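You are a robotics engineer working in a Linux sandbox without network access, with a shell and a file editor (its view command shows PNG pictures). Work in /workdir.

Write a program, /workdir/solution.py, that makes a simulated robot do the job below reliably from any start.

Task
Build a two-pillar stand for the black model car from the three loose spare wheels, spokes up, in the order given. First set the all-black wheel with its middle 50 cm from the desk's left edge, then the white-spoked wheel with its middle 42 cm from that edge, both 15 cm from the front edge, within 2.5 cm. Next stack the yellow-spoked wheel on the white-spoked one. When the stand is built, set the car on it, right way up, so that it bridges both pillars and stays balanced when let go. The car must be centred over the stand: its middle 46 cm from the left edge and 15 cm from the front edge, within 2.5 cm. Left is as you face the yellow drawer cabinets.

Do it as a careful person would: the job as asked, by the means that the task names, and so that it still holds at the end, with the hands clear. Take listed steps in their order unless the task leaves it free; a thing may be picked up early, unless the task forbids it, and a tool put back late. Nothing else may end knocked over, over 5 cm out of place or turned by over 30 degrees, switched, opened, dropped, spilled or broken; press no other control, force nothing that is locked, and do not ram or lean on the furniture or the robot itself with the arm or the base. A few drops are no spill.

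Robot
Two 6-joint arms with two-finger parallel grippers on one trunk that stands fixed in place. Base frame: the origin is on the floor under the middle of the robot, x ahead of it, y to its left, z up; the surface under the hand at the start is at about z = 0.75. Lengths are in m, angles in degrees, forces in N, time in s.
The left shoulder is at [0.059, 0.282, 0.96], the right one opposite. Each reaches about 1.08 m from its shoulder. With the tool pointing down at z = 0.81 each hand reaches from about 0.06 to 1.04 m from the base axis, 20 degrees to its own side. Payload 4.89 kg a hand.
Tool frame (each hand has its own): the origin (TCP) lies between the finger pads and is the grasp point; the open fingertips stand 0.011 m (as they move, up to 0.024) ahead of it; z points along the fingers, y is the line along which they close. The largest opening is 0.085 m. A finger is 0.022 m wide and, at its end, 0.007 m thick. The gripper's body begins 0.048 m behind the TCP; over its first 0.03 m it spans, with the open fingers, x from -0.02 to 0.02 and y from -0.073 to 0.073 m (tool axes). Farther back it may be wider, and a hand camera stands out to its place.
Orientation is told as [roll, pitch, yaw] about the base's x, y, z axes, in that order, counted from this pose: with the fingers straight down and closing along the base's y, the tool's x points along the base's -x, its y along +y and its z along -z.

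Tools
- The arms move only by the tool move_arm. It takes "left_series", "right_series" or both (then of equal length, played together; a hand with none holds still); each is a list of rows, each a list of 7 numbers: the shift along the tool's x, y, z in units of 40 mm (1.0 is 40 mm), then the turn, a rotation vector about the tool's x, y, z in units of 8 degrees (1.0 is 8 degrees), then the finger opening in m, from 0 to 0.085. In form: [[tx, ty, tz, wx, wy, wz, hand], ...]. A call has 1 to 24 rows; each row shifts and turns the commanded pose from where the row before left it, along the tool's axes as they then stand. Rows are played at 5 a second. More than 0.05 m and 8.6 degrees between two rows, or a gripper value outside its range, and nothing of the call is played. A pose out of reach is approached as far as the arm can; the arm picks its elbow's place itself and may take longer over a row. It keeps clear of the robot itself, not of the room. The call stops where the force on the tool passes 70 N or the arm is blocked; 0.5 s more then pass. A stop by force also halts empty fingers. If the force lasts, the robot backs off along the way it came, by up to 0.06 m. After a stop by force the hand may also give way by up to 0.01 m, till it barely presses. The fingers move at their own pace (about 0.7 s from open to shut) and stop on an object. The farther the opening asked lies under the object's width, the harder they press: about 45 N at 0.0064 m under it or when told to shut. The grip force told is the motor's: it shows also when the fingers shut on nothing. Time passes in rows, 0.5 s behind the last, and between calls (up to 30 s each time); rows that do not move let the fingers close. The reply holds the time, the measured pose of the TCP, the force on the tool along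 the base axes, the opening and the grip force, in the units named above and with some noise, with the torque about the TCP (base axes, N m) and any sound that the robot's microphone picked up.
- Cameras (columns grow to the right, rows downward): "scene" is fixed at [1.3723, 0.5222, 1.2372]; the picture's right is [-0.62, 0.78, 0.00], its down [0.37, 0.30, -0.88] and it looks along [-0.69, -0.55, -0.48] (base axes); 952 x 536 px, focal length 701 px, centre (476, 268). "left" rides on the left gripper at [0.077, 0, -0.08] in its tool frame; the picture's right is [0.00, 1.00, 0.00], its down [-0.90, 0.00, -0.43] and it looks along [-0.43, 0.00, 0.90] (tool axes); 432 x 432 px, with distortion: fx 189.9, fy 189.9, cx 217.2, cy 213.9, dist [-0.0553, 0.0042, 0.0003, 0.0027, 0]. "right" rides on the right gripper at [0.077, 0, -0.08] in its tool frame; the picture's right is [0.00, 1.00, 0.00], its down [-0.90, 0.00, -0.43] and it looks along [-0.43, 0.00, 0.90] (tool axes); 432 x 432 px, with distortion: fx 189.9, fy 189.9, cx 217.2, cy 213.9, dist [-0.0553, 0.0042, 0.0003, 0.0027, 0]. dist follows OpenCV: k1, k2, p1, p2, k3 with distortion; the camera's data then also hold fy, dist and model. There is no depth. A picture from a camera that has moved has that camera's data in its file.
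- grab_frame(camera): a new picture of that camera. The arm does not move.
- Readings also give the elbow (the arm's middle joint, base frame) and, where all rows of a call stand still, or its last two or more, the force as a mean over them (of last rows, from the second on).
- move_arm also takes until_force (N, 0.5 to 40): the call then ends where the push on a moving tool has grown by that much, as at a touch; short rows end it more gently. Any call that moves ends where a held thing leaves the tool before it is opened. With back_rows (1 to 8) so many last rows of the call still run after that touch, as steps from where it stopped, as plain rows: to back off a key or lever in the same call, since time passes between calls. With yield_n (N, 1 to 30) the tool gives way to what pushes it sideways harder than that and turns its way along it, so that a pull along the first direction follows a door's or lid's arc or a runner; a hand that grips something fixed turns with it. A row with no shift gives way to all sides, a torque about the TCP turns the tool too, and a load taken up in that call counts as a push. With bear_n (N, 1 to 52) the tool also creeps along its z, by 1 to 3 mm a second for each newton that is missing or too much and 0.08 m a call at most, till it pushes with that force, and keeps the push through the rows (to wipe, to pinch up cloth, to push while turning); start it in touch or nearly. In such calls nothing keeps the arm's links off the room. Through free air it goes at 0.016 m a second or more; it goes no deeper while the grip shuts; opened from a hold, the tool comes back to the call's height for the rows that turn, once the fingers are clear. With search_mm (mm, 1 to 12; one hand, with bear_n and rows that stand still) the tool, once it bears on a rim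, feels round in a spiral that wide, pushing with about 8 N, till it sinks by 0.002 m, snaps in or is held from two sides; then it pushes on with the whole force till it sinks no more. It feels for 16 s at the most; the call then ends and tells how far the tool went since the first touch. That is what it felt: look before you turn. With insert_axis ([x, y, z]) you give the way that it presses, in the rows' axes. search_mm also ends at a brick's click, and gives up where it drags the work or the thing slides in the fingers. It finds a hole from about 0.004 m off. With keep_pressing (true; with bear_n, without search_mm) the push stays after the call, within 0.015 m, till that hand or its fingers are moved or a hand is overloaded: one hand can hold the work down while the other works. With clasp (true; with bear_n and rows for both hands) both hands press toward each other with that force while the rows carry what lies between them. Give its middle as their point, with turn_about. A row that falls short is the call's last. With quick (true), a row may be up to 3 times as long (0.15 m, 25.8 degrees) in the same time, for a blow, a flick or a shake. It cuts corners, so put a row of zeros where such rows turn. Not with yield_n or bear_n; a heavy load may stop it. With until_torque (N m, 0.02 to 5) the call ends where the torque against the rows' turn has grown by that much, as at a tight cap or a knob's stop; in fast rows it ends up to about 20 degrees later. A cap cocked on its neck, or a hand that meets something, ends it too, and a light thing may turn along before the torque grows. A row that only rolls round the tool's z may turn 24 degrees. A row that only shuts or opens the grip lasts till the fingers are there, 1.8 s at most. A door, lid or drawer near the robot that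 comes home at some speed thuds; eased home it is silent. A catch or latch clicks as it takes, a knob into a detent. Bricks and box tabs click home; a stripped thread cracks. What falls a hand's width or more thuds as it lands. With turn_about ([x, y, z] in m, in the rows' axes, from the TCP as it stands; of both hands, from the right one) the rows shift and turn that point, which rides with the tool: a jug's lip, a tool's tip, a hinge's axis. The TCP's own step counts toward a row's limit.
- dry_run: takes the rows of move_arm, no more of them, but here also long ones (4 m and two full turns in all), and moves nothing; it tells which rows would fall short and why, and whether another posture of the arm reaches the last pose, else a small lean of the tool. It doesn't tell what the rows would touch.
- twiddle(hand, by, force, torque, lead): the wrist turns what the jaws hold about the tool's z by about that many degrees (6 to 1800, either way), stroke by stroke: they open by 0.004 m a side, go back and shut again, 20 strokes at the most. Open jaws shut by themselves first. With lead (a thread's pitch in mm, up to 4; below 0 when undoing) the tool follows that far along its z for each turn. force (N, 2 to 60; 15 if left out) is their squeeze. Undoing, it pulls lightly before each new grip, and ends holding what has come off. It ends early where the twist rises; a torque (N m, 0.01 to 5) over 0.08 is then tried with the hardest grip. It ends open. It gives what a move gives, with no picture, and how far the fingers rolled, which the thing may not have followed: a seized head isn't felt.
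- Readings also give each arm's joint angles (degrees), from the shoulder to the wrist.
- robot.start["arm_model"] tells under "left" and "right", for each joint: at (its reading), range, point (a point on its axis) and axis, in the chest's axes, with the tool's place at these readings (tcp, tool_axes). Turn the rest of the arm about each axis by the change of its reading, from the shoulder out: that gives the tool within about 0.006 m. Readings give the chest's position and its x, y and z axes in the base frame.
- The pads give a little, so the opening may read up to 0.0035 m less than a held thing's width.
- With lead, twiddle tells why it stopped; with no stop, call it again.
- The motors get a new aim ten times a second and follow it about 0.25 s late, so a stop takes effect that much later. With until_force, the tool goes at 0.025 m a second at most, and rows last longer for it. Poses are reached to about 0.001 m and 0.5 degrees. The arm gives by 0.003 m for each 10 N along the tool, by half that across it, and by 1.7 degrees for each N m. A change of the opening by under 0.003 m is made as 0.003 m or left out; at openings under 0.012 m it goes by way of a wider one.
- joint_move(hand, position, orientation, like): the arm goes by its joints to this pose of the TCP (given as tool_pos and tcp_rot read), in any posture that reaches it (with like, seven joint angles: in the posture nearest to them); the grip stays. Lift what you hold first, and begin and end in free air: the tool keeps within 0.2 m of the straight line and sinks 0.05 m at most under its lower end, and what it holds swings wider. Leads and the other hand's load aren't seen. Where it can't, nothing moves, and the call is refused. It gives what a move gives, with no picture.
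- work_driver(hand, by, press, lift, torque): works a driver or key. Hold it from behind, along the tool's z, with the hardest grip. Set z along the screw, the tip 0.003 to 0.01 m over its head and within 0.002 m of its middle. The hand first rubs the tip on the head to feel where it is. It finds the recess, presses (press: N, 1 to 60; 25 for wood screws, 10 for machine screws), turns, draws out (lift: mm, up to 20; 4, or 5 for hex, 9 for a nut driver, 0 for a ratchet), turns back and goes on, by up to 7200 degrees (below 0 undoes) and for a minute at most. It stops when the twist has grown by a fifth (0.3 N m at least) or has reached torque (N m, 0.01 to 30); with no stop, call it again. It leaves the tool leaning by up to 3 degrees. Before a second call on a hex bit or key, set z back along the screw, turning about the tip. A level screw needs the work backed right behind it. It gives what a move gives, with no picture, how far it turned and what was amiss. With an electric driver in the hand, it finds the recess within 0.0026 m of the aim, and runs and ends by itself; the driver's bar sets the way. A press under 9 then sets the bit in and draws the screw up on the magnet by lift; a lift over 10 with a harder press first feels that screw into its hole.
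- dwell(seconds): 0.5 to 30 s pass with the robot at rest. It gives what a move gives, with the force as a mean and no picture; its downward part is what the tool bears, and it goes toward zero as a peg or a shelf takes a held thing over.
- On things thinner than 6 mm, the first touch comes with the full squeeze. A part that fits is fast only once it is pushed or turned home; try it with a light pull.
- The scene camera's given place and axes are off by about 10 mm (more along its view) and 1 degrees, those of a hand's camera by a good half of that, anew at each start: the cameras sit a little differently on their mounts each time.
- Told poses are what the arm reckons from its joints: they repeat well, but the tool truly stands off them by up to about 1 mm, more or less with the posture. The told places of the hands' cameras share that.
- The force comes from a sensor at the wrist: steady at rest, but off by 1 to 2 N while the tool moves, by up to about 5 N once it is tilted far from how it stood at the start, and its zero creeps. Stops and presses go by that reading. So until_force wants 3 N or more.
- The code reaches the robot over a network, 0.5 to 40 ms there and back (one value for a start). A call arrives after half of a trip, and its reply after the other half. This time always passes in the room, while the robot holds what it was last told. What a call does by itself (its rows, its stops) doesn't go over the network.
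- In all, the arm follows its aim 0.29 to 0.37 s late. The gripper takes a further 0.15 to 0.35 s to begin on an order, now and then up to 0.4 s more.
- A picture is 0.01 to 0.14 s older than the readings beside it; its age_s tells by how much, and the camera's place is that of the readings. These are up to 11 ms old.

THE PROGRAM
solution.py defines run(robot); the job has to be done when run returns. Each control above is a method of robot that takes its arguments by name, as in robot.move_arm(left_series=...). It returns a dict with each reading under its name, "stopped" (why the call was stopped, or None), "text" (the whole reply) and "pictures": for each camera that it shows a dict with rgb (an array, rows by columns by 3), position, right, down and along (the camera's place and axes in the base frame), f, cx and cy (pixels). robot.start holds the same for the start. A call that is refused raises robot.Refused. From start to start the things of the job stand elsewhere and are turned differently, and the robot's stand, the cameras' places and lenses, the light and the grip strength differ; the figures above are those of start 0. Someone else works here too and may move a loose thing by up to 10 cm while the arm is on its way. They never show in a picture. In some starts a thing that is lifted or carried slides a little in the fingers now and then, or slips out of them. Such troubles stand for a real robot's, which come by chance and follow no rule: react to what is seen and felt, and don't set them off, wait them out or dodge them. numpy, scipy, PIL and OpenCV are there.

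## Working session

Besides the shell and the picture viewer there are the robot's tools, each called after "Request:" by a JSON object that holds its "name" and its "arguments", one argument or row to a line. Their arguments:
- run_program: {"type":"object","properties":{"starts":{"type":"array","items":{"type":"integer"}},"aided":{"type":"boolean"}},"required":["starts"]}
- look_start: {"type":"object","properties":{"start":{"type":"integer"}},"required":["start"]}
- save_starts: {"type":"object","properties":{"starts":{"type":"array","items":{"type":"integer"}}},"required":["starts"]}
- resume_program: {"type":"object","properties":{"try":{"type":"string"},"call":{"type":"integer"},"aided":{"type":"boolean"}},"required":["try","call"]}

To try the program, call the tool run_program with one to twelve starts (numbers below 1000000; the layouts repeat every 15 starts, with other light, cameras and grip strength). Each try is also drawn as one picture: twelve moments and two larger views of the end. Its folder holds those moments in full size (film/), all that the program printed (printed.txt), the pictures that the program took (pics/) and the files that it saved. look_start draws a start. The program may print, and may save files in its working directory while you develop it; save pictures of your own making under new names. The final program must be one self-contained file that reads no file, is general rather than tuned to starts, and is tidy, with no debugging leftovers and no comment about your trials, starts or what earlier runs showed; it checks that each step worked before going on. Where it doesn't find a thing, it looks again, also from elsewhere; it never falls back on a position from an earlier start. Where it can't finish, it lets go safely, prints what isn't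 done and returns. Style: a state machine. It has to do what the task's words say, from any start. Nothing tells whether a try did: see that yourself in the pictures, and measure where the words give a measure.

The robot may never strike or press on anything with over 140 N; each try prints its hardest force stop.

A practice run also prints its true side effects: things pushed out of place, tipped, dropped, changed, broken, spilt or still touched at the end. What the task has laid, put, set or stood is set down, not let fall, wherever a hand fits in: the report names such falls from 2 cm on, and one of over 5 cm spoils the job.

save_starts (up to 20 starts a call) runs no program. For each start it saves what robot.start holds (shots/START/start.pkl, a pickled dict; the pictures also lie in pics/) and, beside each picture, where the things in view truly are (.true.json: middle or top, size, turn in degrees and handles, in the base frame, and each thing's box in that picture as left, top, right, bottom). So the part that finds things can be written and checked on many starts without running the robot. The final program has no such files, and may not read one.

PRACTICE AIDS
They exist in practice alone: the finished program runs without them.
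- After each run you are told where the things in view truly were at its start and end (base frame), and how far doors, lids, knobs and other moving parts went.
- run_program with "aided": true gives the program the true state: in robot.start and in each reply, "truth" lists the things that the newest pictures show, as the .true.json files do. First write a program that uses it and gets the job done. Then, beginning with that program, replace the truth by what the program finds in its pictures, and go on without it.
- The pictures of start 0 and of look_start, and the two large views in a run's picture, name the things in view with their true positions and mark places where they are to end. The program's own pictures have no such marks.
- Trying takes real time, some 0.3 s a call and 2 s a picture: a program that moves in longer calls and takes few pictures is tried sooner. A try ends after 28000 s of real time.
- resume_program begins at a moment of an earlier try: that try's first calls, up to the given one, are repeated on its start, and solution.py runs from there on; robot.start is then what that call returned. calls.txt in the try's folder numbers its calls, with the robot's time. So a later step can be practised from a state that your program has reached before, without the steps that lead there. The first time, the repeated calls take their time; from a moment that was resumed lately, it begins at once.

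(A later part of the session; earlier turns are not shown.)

View /workdir/pics/scenes0.png

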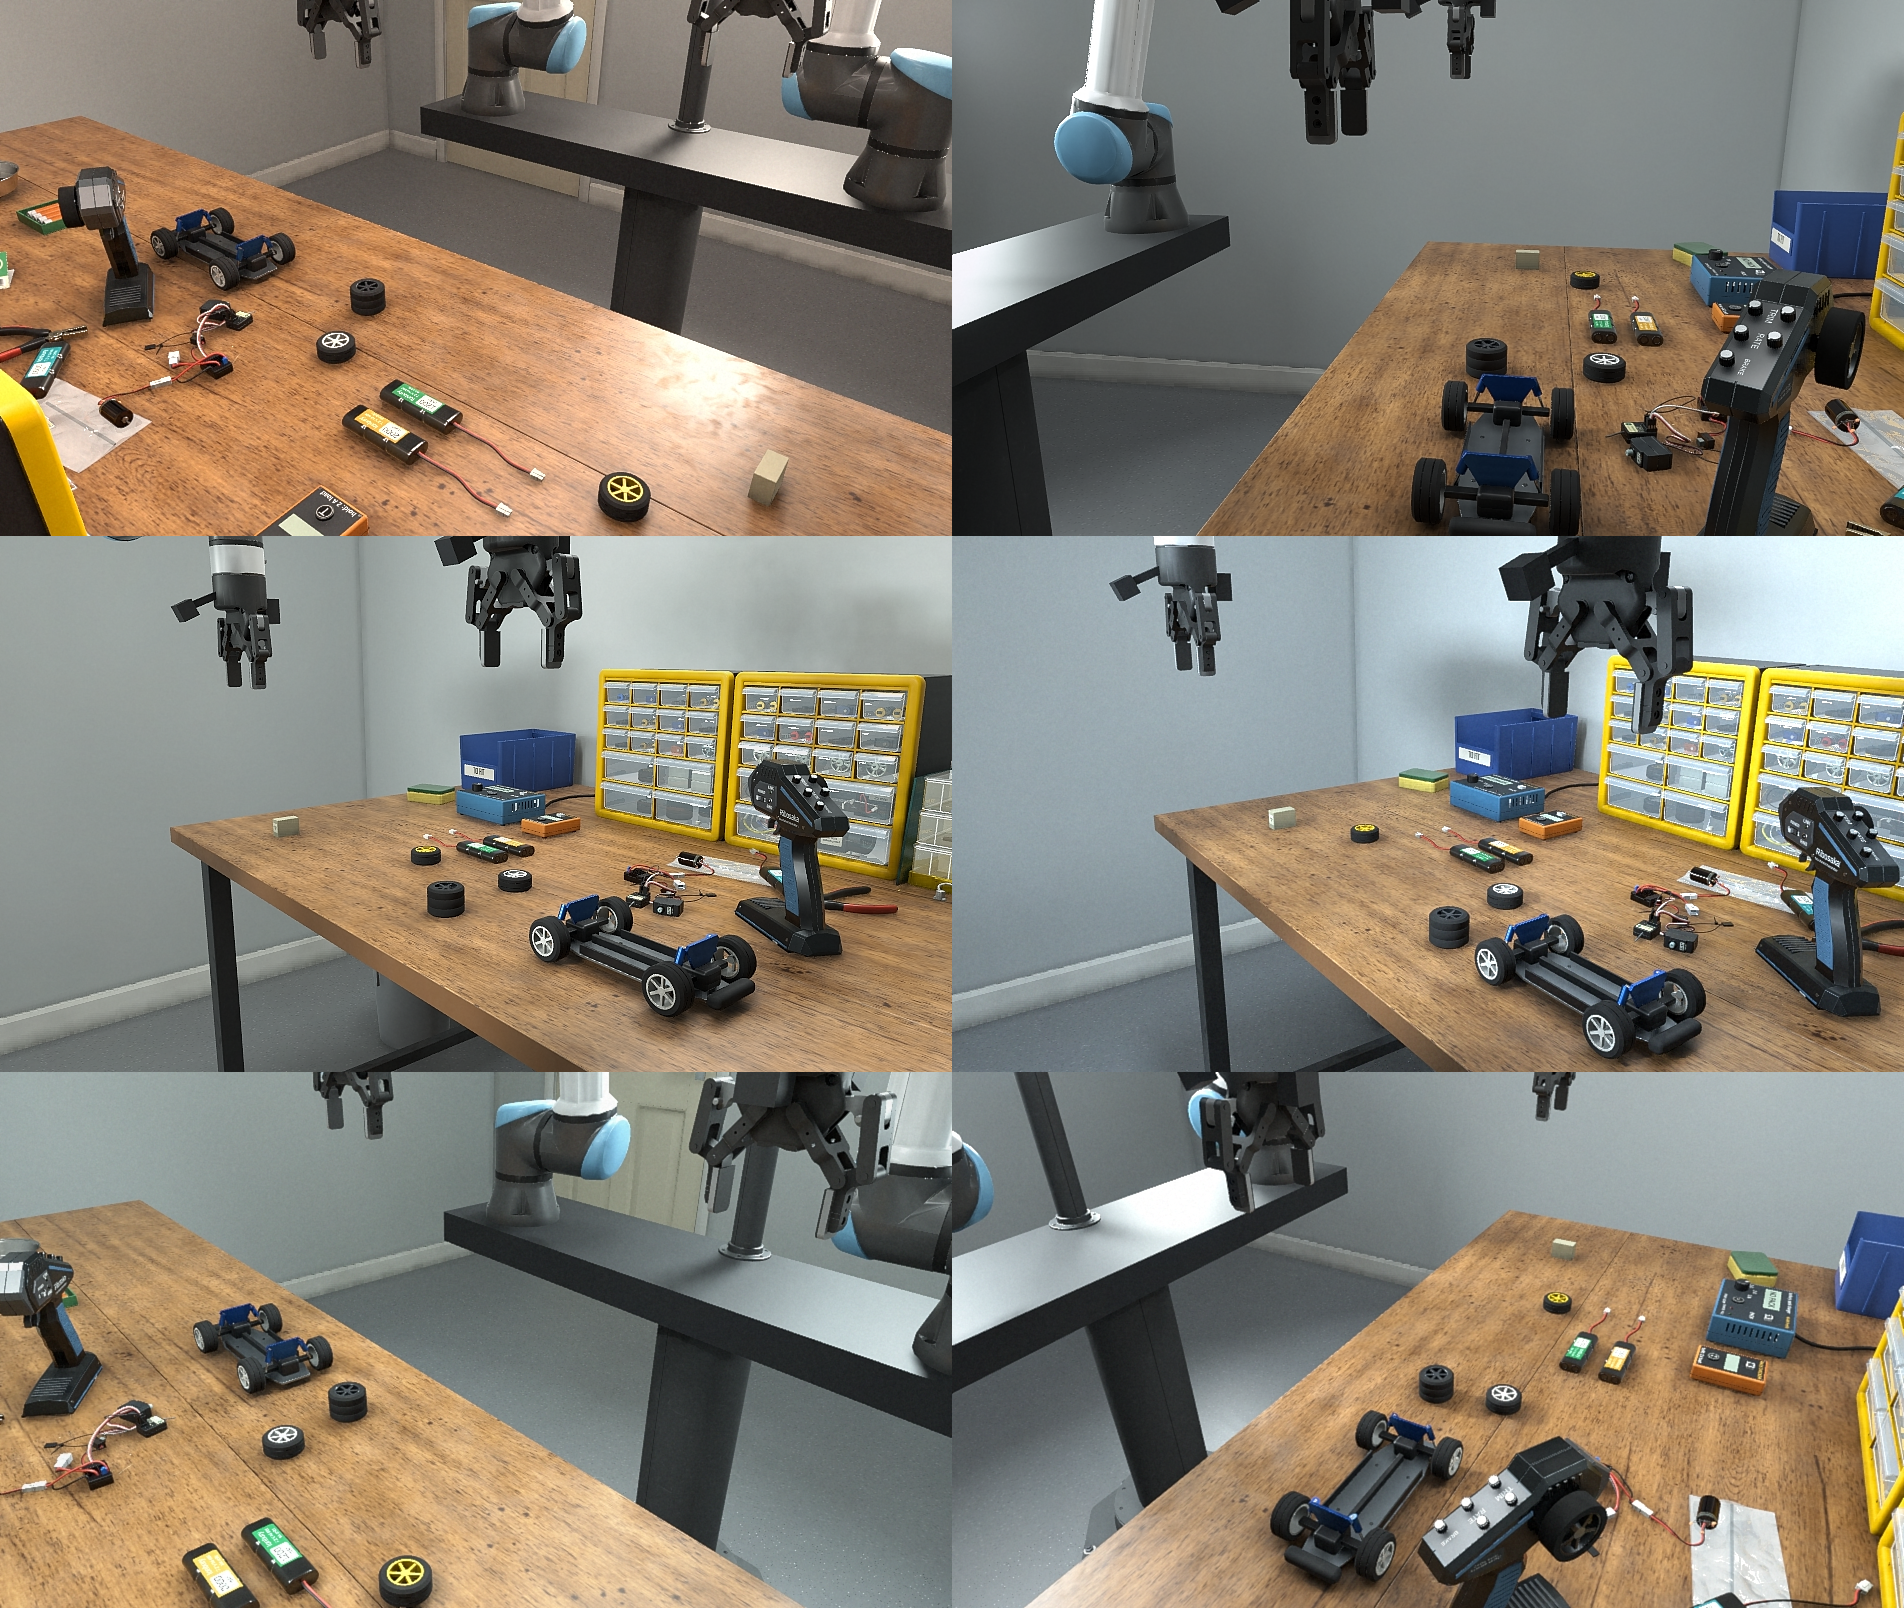

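```bash
cd /workdir; python3 -c "
import cv2,numpy as np
ims=[cv2.imread(f'shots/{s}/pics/000_{c}.png') for s in range(6) for c in ('right','left')]
cv2.imwrite('pics/hands0.png',np.vstack([np.hstack(ims[i:i+4]) for i in (0,4,8)]))
a=cv2.imread('shots/2/pics/000_scene.png')[320:500,400:780]
b=cv2.imread('shots/1/pics/000_scene.png')[356:536,400:780]
cv2.imwrite('pics/car.png',cv2.resize(np.vstack([a,b]),None,fx=3.5,fy=3.5,interpolation=cv2.INTER_CUBIC))
"
```

```text
(no output)
```

View /workdir/pics/hands0.png

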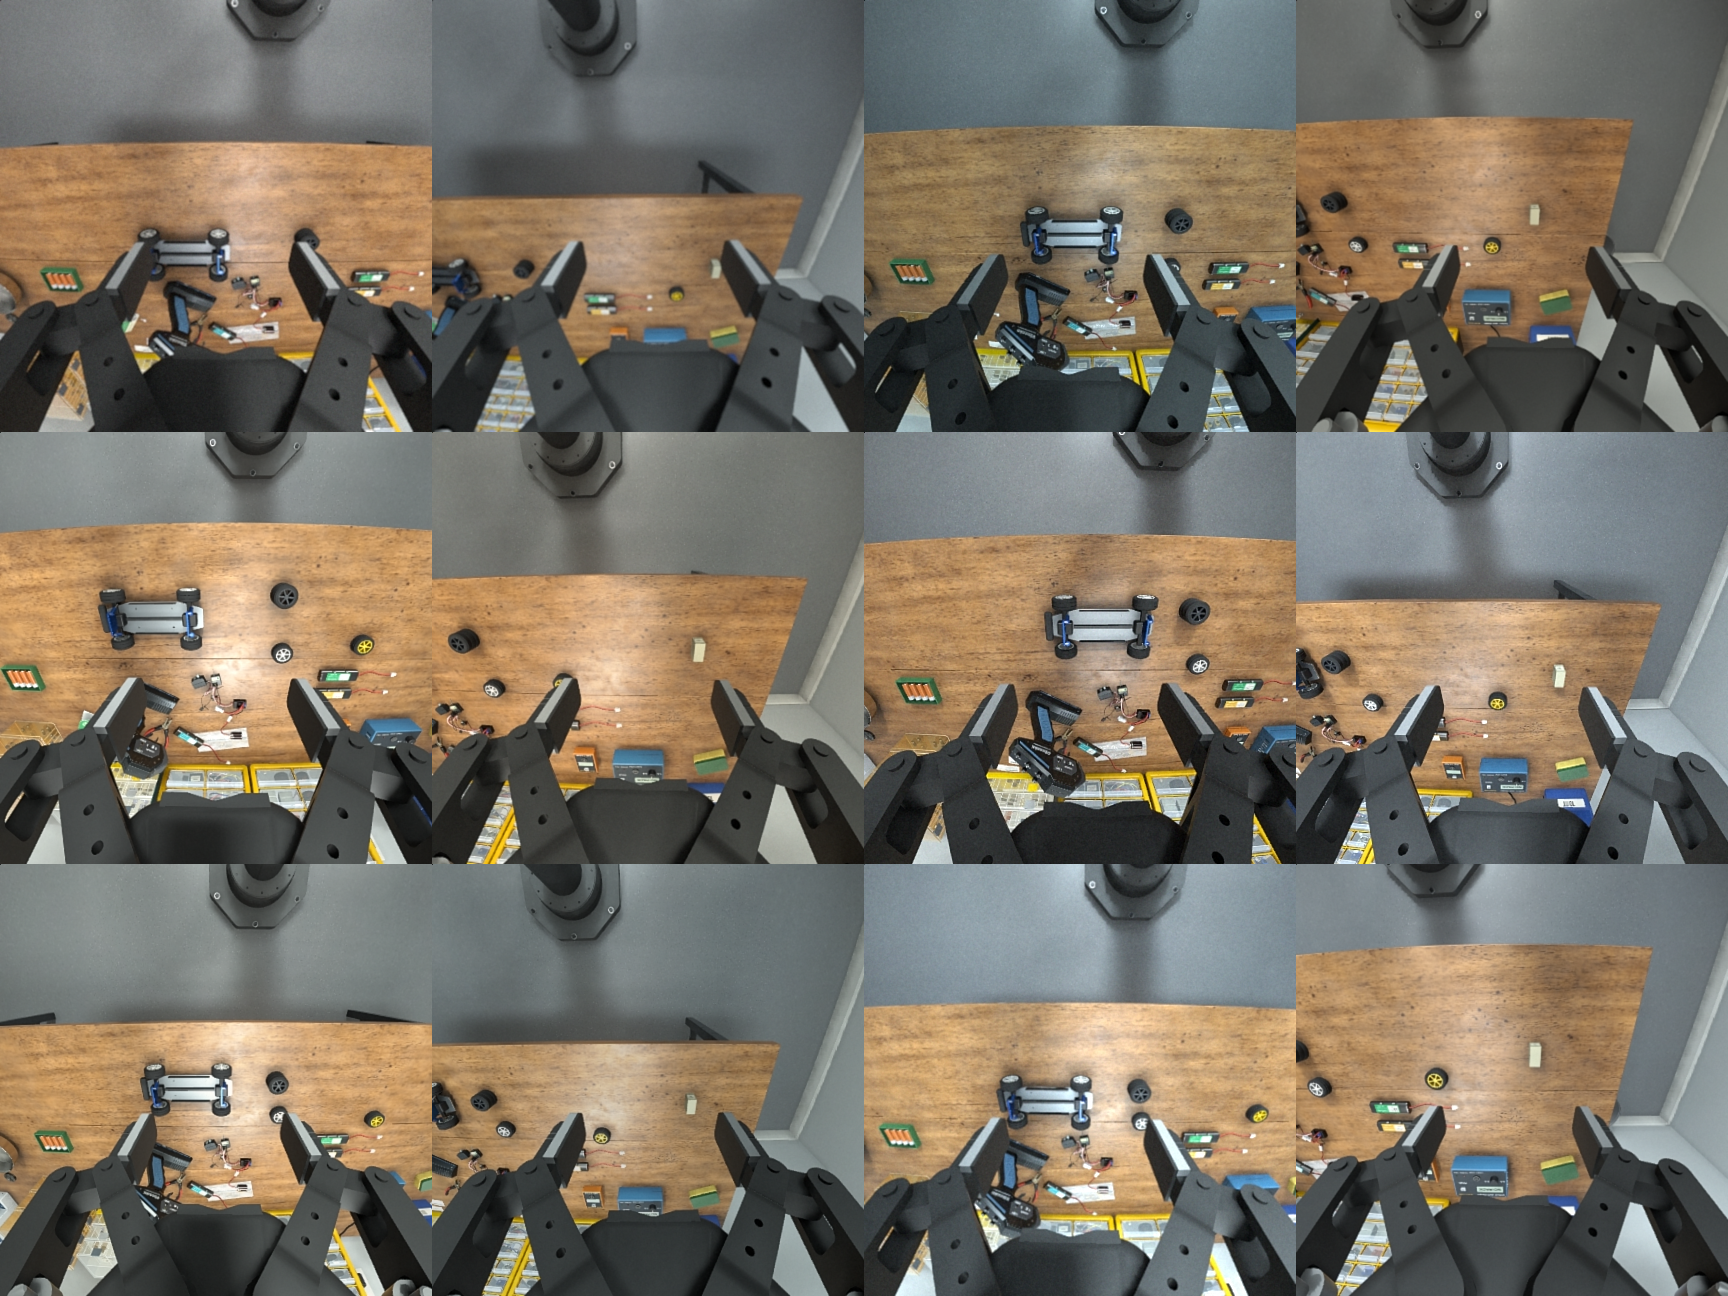

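View /workdir/pics/car.png

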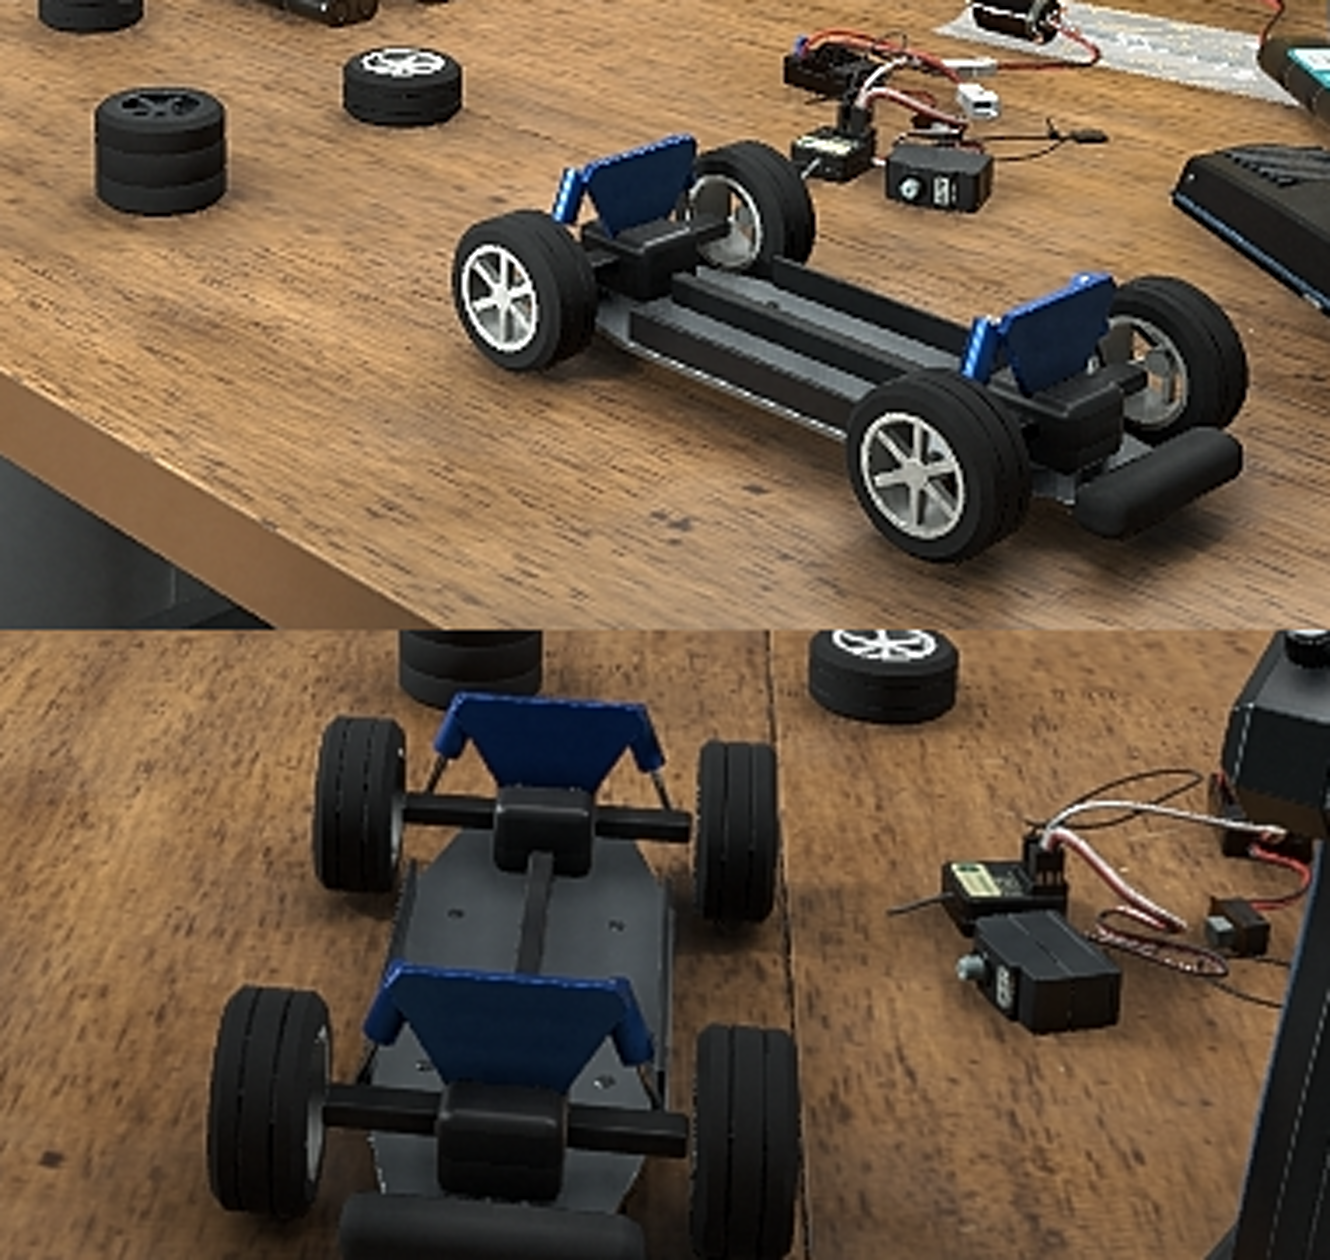

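```bash
cd /workdir; cat > solution.py <<'E'
import numpy as np, pickle
from scipy.spatial.transform import Rotation as Rot
R0=np.diag([-1.,1,-1])
def orient(yaw,lean=0):
    return Rot.from_euler('z',yaw,degrees=True).as_matrix()@Rot.from_euler('y',-lean,degrees=True).as_matrix()@R0
class Bot:
    def __init__(s,robot):
        s.r=robot; s.last=robot.start; s.log=[]; s.open={'left':.085,'right':.085}
    def pose(s,h):
        return np.array(s.last[h+'_tool_pos']),Rot.from_euler('xyz',s.last[h+'_tcp_rot'],degrees=True).as_matrix()@R0
    def rows(s,h,p1,R1,n):
        p,R=s.pose(h); rv=Rot.from_matrix(R.T@R1).as_rotvec(); out=[]
        for i in range(n):
            Ri=R@Rot.from_rotvec(rv*i/n).as_matrix()
            out.append([*(Ri.T@(p1-p)/n/.04),*(np.degrees(rv)/n/8),s.open[h]])
        return [[float(v) for v in r] for r in out]
    def go(s,step=.04,kw={},**t):
        n=1
        for h,(p1,R1) in t.items():
            p,R=s.pose(h)
            n=max(n,int(np.ceil(np.linalg.norm(np.array(p1)-p)/step)),int(np.ceil(np.degrees(Rot.from_matrix(R.T@R1).magnitude())/8)))
        rows={h+'_series':s.rows(h,np.array(p1),R1,n) for h,(p1,R1) in t.items()}
        for i in range(0,n,24):
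            s.last=s.r.move_arm(**{k:v[i:i+24] for k,v in rows.items()},**kw)
        for h in t: print(h,np.round(t[h][0],4),s.last[h+'_tool_pos'],s.last[h+'_tcp_rot'],s.last[h+'_joint angles'],s.last['stopped'],list(s.last.get('pictures',{})),s.last['time_s'])
    def snap(s,c):
        r=s.r.grab_frame(camera=c); s.log.append((c,r)); 
        return r
def run(robot):
    b=Bot(robot)
    T={t['name']:t for t in robot.start['truth']}
    car=np.array(T['model car chassis']['centre'])
    b.go(left=([.72,.45,1.0],orient(0)),right=([.74,-.2,1.0],orient(0)))
    print(b.last['text']); print(list(b.last))
    r=b.snap('left'); print(r['text'],list(r)); b.snap('right')
    b.go(left=([.76,.45,.95],orient(60)),right=([.74,-.2,.97],orient(-60)))
    b.snap('left'); b.snap('right')
    b.go(left=([.76,.35,.95],orient(-60)),right=([.74,-.2,.97],orient(60)))
    b.snap('left'); b.snap('right')
    b.go(left=([.8,.35,.93],orient(0,20)),right=([.78,-.15,.95],orient(0,20)))
    b.snap('left'); b.snap('right')
    b.go(left=([.6,.5,1.0],orient(0)),right=([car[0],car[1],.98],orient(-90)))
    b.snap('right')
    for z in (.92,.86,.82):
        b.go(right=([car[0],car[1]+.007,z],orient(-90))); b.snap('right')
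    b.snap('scene')
    b.go(right=([car[0],car[1]+.007,.98],orient(-90)))
    b.go(right=([car[0]-.08,car[1]+.007,.9],orient(0))); b.snap('right')
    b.go(right=([car[0]-.09,car[1]+.007,.84],orient(0,35))); b.snap('right')
    b.go(right=([car[0]-.09,car[1]+.007,.95],orient(0)))
    print(robot.dry_run(right_series=b.rows('right',np.array([.917,-.02,.772]),orient(15),1))['text'])
    pickle.dump(b.log,open('log.pkl','wb'))
E
```

```text
(no output)
```

Request:
{"name": "run_program", "arguments": {
  "starts": [3],
  "aided": true
}}

```text
start 3: the program ran to its end; ended at 25 s after 28 calls; force stops 0; side effects: none; picture: runs/002_start3/film.png
truly, at the start (base frame, m): black wheel middle [0.7, -0.147, 0.767], turned 28.0 degrees; desk front strip top [0.705, -0.4, 0.75], turned -90.0 degrees; white spoked wheel middle [0.823, -0.103, 0.76], turned -174.0 degrees; yellow spoked wheel middle [0.808, 0.219, 0.76], turned 89.0 degrees; model car chassis middle [0.731, -0.328, 0.782], turned 0.0 degrees; front left car wheel middle [0.682, -0.395, 0.773], turned to 0.0 degrees (shut 0.0, open 360.0); front right car wheel middle [0.78, -0.395, 0.773], turned to 0.0 degrees (shut 0.0, open 360.0); rear left car wheel middle [0.682, -0.247, 0.773], turned to 0.0 degrees (shut 0.0, open 360.0); steering rate knob middle [0.927, -0.457, 0.919], turned to -0.0 degrees (shut -120.0, open 120.0); steering trim knob middle [0.939, -0.438, 0.929], turned to -0.0 degrees (shut -120.0, open 120.0); brake knob middle [0.916, -0.476, 0.909], turned to -0.0 degrees (shut -120.0, open 120.0); rear right car wheel middle [0.78, -0.247, 0.773], turned to 0.0 degrees (shut 0.0, open 360.0); throttle rate knob middle [0.944, -0.467, 0.919], turned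 to -0.0 degrees (shut -120.0, open 120.0); throttle trim knob middle [0.955, -0.448, 0.929], turned to -0.0 degrees (shut -120.0, open 120.0); sealed label carton middle [0.729, 0.357, 0.765], turned -90.0 degrees; throttle trigger middle [0.969, -0.407, 0.871], turned to 0.0 degrees (shut 0.0, open 22.0)
truly, at the end (base frame, m): black wheel middle [0.7, -0.147, 0.767], turned 28.0 degrees; desk front strip top [0.705, -0.4, 0.75], turned -90.0 degrees; white spoked wheel middle [0.823, -0.103, 0.76], turned -174.0 degrees; yellow spoked wheel middle [0.808, 0.219, 0.76], turned 89.0 degrees; model car chassis middle [0.731, -0.328, 0.782], turned 0.0 degrees; front left car wheel middle [0.682, -0.395, 0.773], turned to 0.0 degrees (shut 0.0, open 360.0); rear left car wheel middle [0.682, -0.247, 0.773], turned to 0.0 degrees (shut 0.0, open 360.0); front right car wheel middle [0.78, -0.395, 0.773], turned to 0.0 degrees (shut 0.0, open 360.0); rear right car wheel middle [0.78, -0.247, 0.773], turned to 0.0 degrees (shut 0.0, open 360.0); sealed label carton middle [0.729, 0.357, 0.765], turned -90.0 degrees; brake knob middle [0.916, -0.476, 0.909], turned to -0.0 degrees (shut -120.0, open 120.0); steering rate knob middle [0.927, -0.457, 0.919], turned to -0.0 degrees (shut -120.0, open 120.0); steering trim knob middle [0.939, -0.438, 0.929], turned to -0.0 degrees (shut -120.0, open 120.0); steering servo middle [0.903, -0.306, 0.757], turned -68.0 degrees; receiver middle [0.891, -0.267, 0.757], turned -78.0 degrees; bind plug middle [0.908, -0.264, 0.767], turned -78.0 degrees
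truly, parts that move: front left car wheel turns from 0 (shut) to 360 (open) degrees: 0 at the start, 0 to 0 on the way, 0 at the end; front right car wheel turns from 0 (shut) to 360 (open) degrees: 0 at the start, 0 to 0 on the way, 0 at the end; rear left car wheel turns from 0 (shut) to 360 (open) degrees: 0 at the start, 0 to 0 on the way, 0 at the end; steering rate knob turns from -120 (shut) to 120 (open) degrees: -0 at the start, -0 to -0 on the way, -0 at the end; steering trim knob turns from -120 (shut) to 120 (open) degrees: -0 at the start, -0 to -0 on the way, -0 at the end; brake knob turns from -120 (shut) to 120 (open) degrees: -0 at the start, -0 to -0 on the way, -0 at the end; rear right car wheel turns from 0 (shut) to 360 (open) degrees: 0 at the start, 0 to 0 on the way, 0 at the end; throttle rate knob turns from -120 (shut) to 120 (open) degrees: -0 at the start, -0 to -0 on the way, -0 at the end
elbow', 'right_tool_pos', 'right_tcp_rot', 'right_wrist_force', 'right_torque', 'right_width', 'right_grip_force', 'right_joint angles', 'right_elbow', "left joints allow a turn about the tool's z of", "right joints allow a turn about the tool's z of", 'chest position', 'chest axes', 'truth', 'pictures']
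taken ['stopped', 'text', 'taken', 'truth', 'pictures']
left [0.76 0.45 0.95] [0.7603, 0.4496, 0.9494] [-0.2, 0.0, 60.2] [-13.5, 31.0, 0.0, 78.9, 110.0, 89.9, 46.7] None [] 4.4
right [ 0.74 -0.2   0.97] [0.74, -0.1999, 0.9694] [0.0, 0.0, -59.9] [7.2, 32.0, 0.0, 74.1, 106.1, 90.0, 67.0] None [] 4.4
left [0.76 0.35 0.95] [0.7601, 0.35, 0.9495] [0.0, 0.0, -60.1] [-5.3, 31.4, 0.0, 78.2, 109.6, 90.0, -65.4] None [] 8.3
right [ 0.74 -0.2   0.97] [0.7402, -0.1998, 0.9694] [0.2, 0.0, 59.9] [7.1, 32.1, 0.0, 73.9, 105.9, 89.8, -52.8] None [] 8.3
left [0.8  0.35 0.93] [0.8001, 0.3503, 0.9301] [0.1, -20.3, -0.2] [-5.6, 30.7, 0.0, 90.4, 141.3, 88.1, -5.5] None [] 10.6
right [ 0.78 -0.15  0.95] [0.7797, -0.1495, 0.9505] [0.3, -20.3, 0.0] [11.8, 33.0, 0.0, 83.2, 136.1, 93.8, 11.1] None [] 10.6
left [0.6 0.5 1. ] [0.5992, 0.4994, 1.001] [-0.1, -0.1, 0.0] [-22.7, 8.3, 0.0, 102.3, 110.6, 89.8, -22.7] None [] 13.8
right [ 0.731 -0.328  0.98 ] [0.7308, -0.3283, 0.9806] [-0.4, -0.2, -90.0] [-3.6, 26.7, 0.0, 80.5, 106.8, 90.2, 86.4] None [] 13.8
right [ 0.731 -0.321  0.92 ] [0.7316, -0.3207, 0.9202] [0.4, 0.0, -90.0] [-3.0, 29.6, 0.0, 85.8, 115.8, 90.0, 87.0] None [] 14.9
right [ 0.731 -0.321  0.86 ] [0.7305, -0.321, 0.8602] [-0.3, -0.1, -90.0] [-3.0, 33.6, 0.0, 89.0, 122.3, 90.1, 87.0] None [] 16.0
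right [ 0.731 -0.321  0.82 ] [0.7309, -0.3211, 0.8198] [-0.1, 0.3, -90.0] [-3.1, 36.7, 0.0, 90.8, 127.5, 89.7, 86.9] None [] 17.0
right [ 0.731 -0.321  0.98 ] [0.7299, -0.3206, 0.9796] [0.3, 0.0, -90.0] [-3.0, 26.4, 0.0, 81.3, 108.1, 90.0, 87.0] None [] 18.8
right [ 0.651 -0.321  0.9  ] [0.6522, -0.321, 0.9001] [-0.4, 0.0, 0.1] [-3.3, 21.6, 0.0, 101.3, 122.9, 90.4, -3.3] None [] 21.8
right [ 0.641 -0.321  0.84 ] [0.6401, -0.3209, 0.8399] [0.1, -34.9, -0.2] [-4.6, 26.7, 0.0, 129.4, 191.0, 87.4, -3.6] None [] 23.6
right [ 0.641 -0.321  0.95 ] [0.6415, -0.3209, 0.951] [0.1, 0.1, -0.2] [-3.5, 16.9, 0.0, 99.5, 116.2, 89.9, -3.3] None [] 25.4
right hand would fall short: row 1 (row 1: joint 3 at its end (1 is at the shoulder); short by 0.023 m and 1.0 degrees; no clear posture reaches the last pose from here; it does with the tool turned by [26.0, -15.0, 0.0] degrees about the base axes)
```

```bash
cd /workdir; ls runs/002_start3 runs/002_start3/pics | head -60; head -c 2500 runs/002_start3/printed.txt; cat runs/002_start3/calls.txt | head -8; python3 -c "
import pickle,cv2,numpy as np
L=pickle.load(open('runs/002_start3/log.pkl','rb'))
ims=[cv2.resize(r['pictures'][c]['rgb'][...,::-1],None,fx=2,fy=2,interpolation=cv2.INTER_CUBIC) for c,r in L[9:] if c!='scene']
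print(len(ims))
cv2.imwrite('pics/close.png',np.vstack([np.hstack(ims[0:2]),np.hstack([ims[2],ims[4]])]))
"
```

```text
runs/002_start3:
calls.txt
film
film.png
log.pkl
pics
printed.txt
solution.py

runs/002_start3/pics:
000_left.json
000_left.png
000_right.json
000_right.png
000_scene.json
000_scene.png
002_left.json
002_left.png
003_right.json
003_right.png
005_left.json
005_left.png
006_right.json
006_right.png
009_left.json
009_left.png
010_right.json
010_right.png
012_left.json
012_left.png
013_right.json
013_right.png
016_right.json
016_right.png
018_right.json
018_right.png
020_right.json
020_right.png
022_right.json
022_right.png
023_scene.json
023_scene.png
026_right.json
026_right.png
029_right.json
029_right.png
left [0.72 0.45 1.  ] [0.7199, 0.4501, 1.0004] [-0.1, 0.1, 0.0] [-14.4, 23.6, 0.0, 82.2, 105.7, 89.9, -14.4] None [] 2.1
right [ 0.74 -0.2   1.  ] [0.7397, -0.1996, 1.0006] [-0.3, 0.0, 0.0] [7.2, 31.0, 0.0, 71.0, 101.9, 90.3, 7.2] None [] 2.1
time_s: 2.1
left_tool_pos: [0.7199, 0.4501, 1.0004]
left_tcp_rot: [-0.1, 0.1, 0.0]
left_wrist_force: [0.4, -0.1, -0.6]
left_torque: [0.02, 0.08, -0.02]
left_width: 0.0851
left_grip_force: 0.1
left_joint angles: [-14.4, 23.6, 0.0, 82.2, 105.7, 89.9, -14.4]
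left_elbow: [0.2269, 0.4559, 1.349]
right_tool_pos: [0.7397, -0.1996, 1.0006]
right_tcp_rot: [-0.3, 0.0, 0.0]
right_wrist_force: [-0.4, -0.9, -0.2]
right_torque: [0.15, -0.07, 0.0]
right_width: 0.0851
right_grip_force: 0.1
right_joint angles: [7.2, 31.0, 0.0, 71.0, 101.9, 90.3, 7.2]
right_elbow: [0.277, -0.385, 1.3241]
left joints allow a turn about the tool's z of: [160.0, -190.0]
right joints allow a turn about the tool's z of: [160.0, -180.0]
chest position: [-0.0003, -0.0002, 0.96]
chest axes: [[1.0, 0.0001, 0.0002], [-0.0001, 1.0, 0.0001], [-0.0002, -0.0001, 1.0]]
['stopped', 'text', 'time_s', 'left_tool_pos', 'left_tcp_rot', 'left_wrist_force', 'left_torque', 'left_width', 'left_grip_force', 'left_joint angles', 'left_elbow', 'right_tool_pos', 'right_tcp_rot', 'right_wrist_force', 'right_torque', 'right_width', 'right_grip_force', 'right_joint angles', 'right_elbow', "left joints allow a turn about the tool's z of", "right joints allow a turn about the tool's z of", 'chest position', 'chest axes', 'truth', 'pictures']
taken ['stopped', 'text', 'taken', 'truth', 'pictures']
left [0.76 0.45 0.95] [0.7603, 0.4496, 0.9494] [-0.2, 0.0, 60.2] [-13.5, 31.0, 0.0, 78.9, 110.0, 89.9, 46.7] None [] 4.4
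right [ 0.74 -0.2   0.97] [0.74, -0.1999, 0.9694] [0.0, 0.0, -59.9] [7.2, 32.0, 0.0, 74.1, 106.1, 90.0, 67.0] None [] 4.4
left [0.76 0.35 0.95] [0.7601, 0.35, 0.9495] [0.0, 0.0, -60.1] [-5.3, 31.4, 0.0, 78.2, 109.6, 90.0, -65.4] None [] 8.3
right [ 0.74 -0.2   0.97] [0.7402, -0.1998, 0.9694] [0.2, 0.0, 59.9] [7.1, 32.1, 0.0, 73.9, 105.9, 89.8, -52.8] None [] 8.3
left [0.8  0.35 0.93] [0.8001, 0.3503, 0.9301] [0.1, -20.3, -0.2] [-5.6, 30.7, 0.0, 90.4, 141.3, 88.1, -5.5] None [] 10.6
right [ 0.78 -0.15  0.95] [0.7797, -0.1495, 0.9505] [0.3, -20.3, 0.0] [11.8, 33.0, 0.0, 83.2, 136.1, 93.8, 11.1] None [] 10.6
left [0.6 0.5 1. ] [0.5992, 0.4994, 1.001] [-0.1, -0.1, 0.0] [-22.7, 8.3, 0.0, 102.3, 110.6, 89.8, -22.7] None [] 13.8
right [ 0.731 -0.328  0.98 ] [0.7308, -0.3283, 0.9801 2.1 s move_arm
2 2.1 s grab_frame
3 2.1 s grab_frame
4 4.4 s move_arm
5 4.4 s grab_frame
6 4.4 s grab_frame
7 8.3 s move_arm
8 8.3 s grab_frame
5
```

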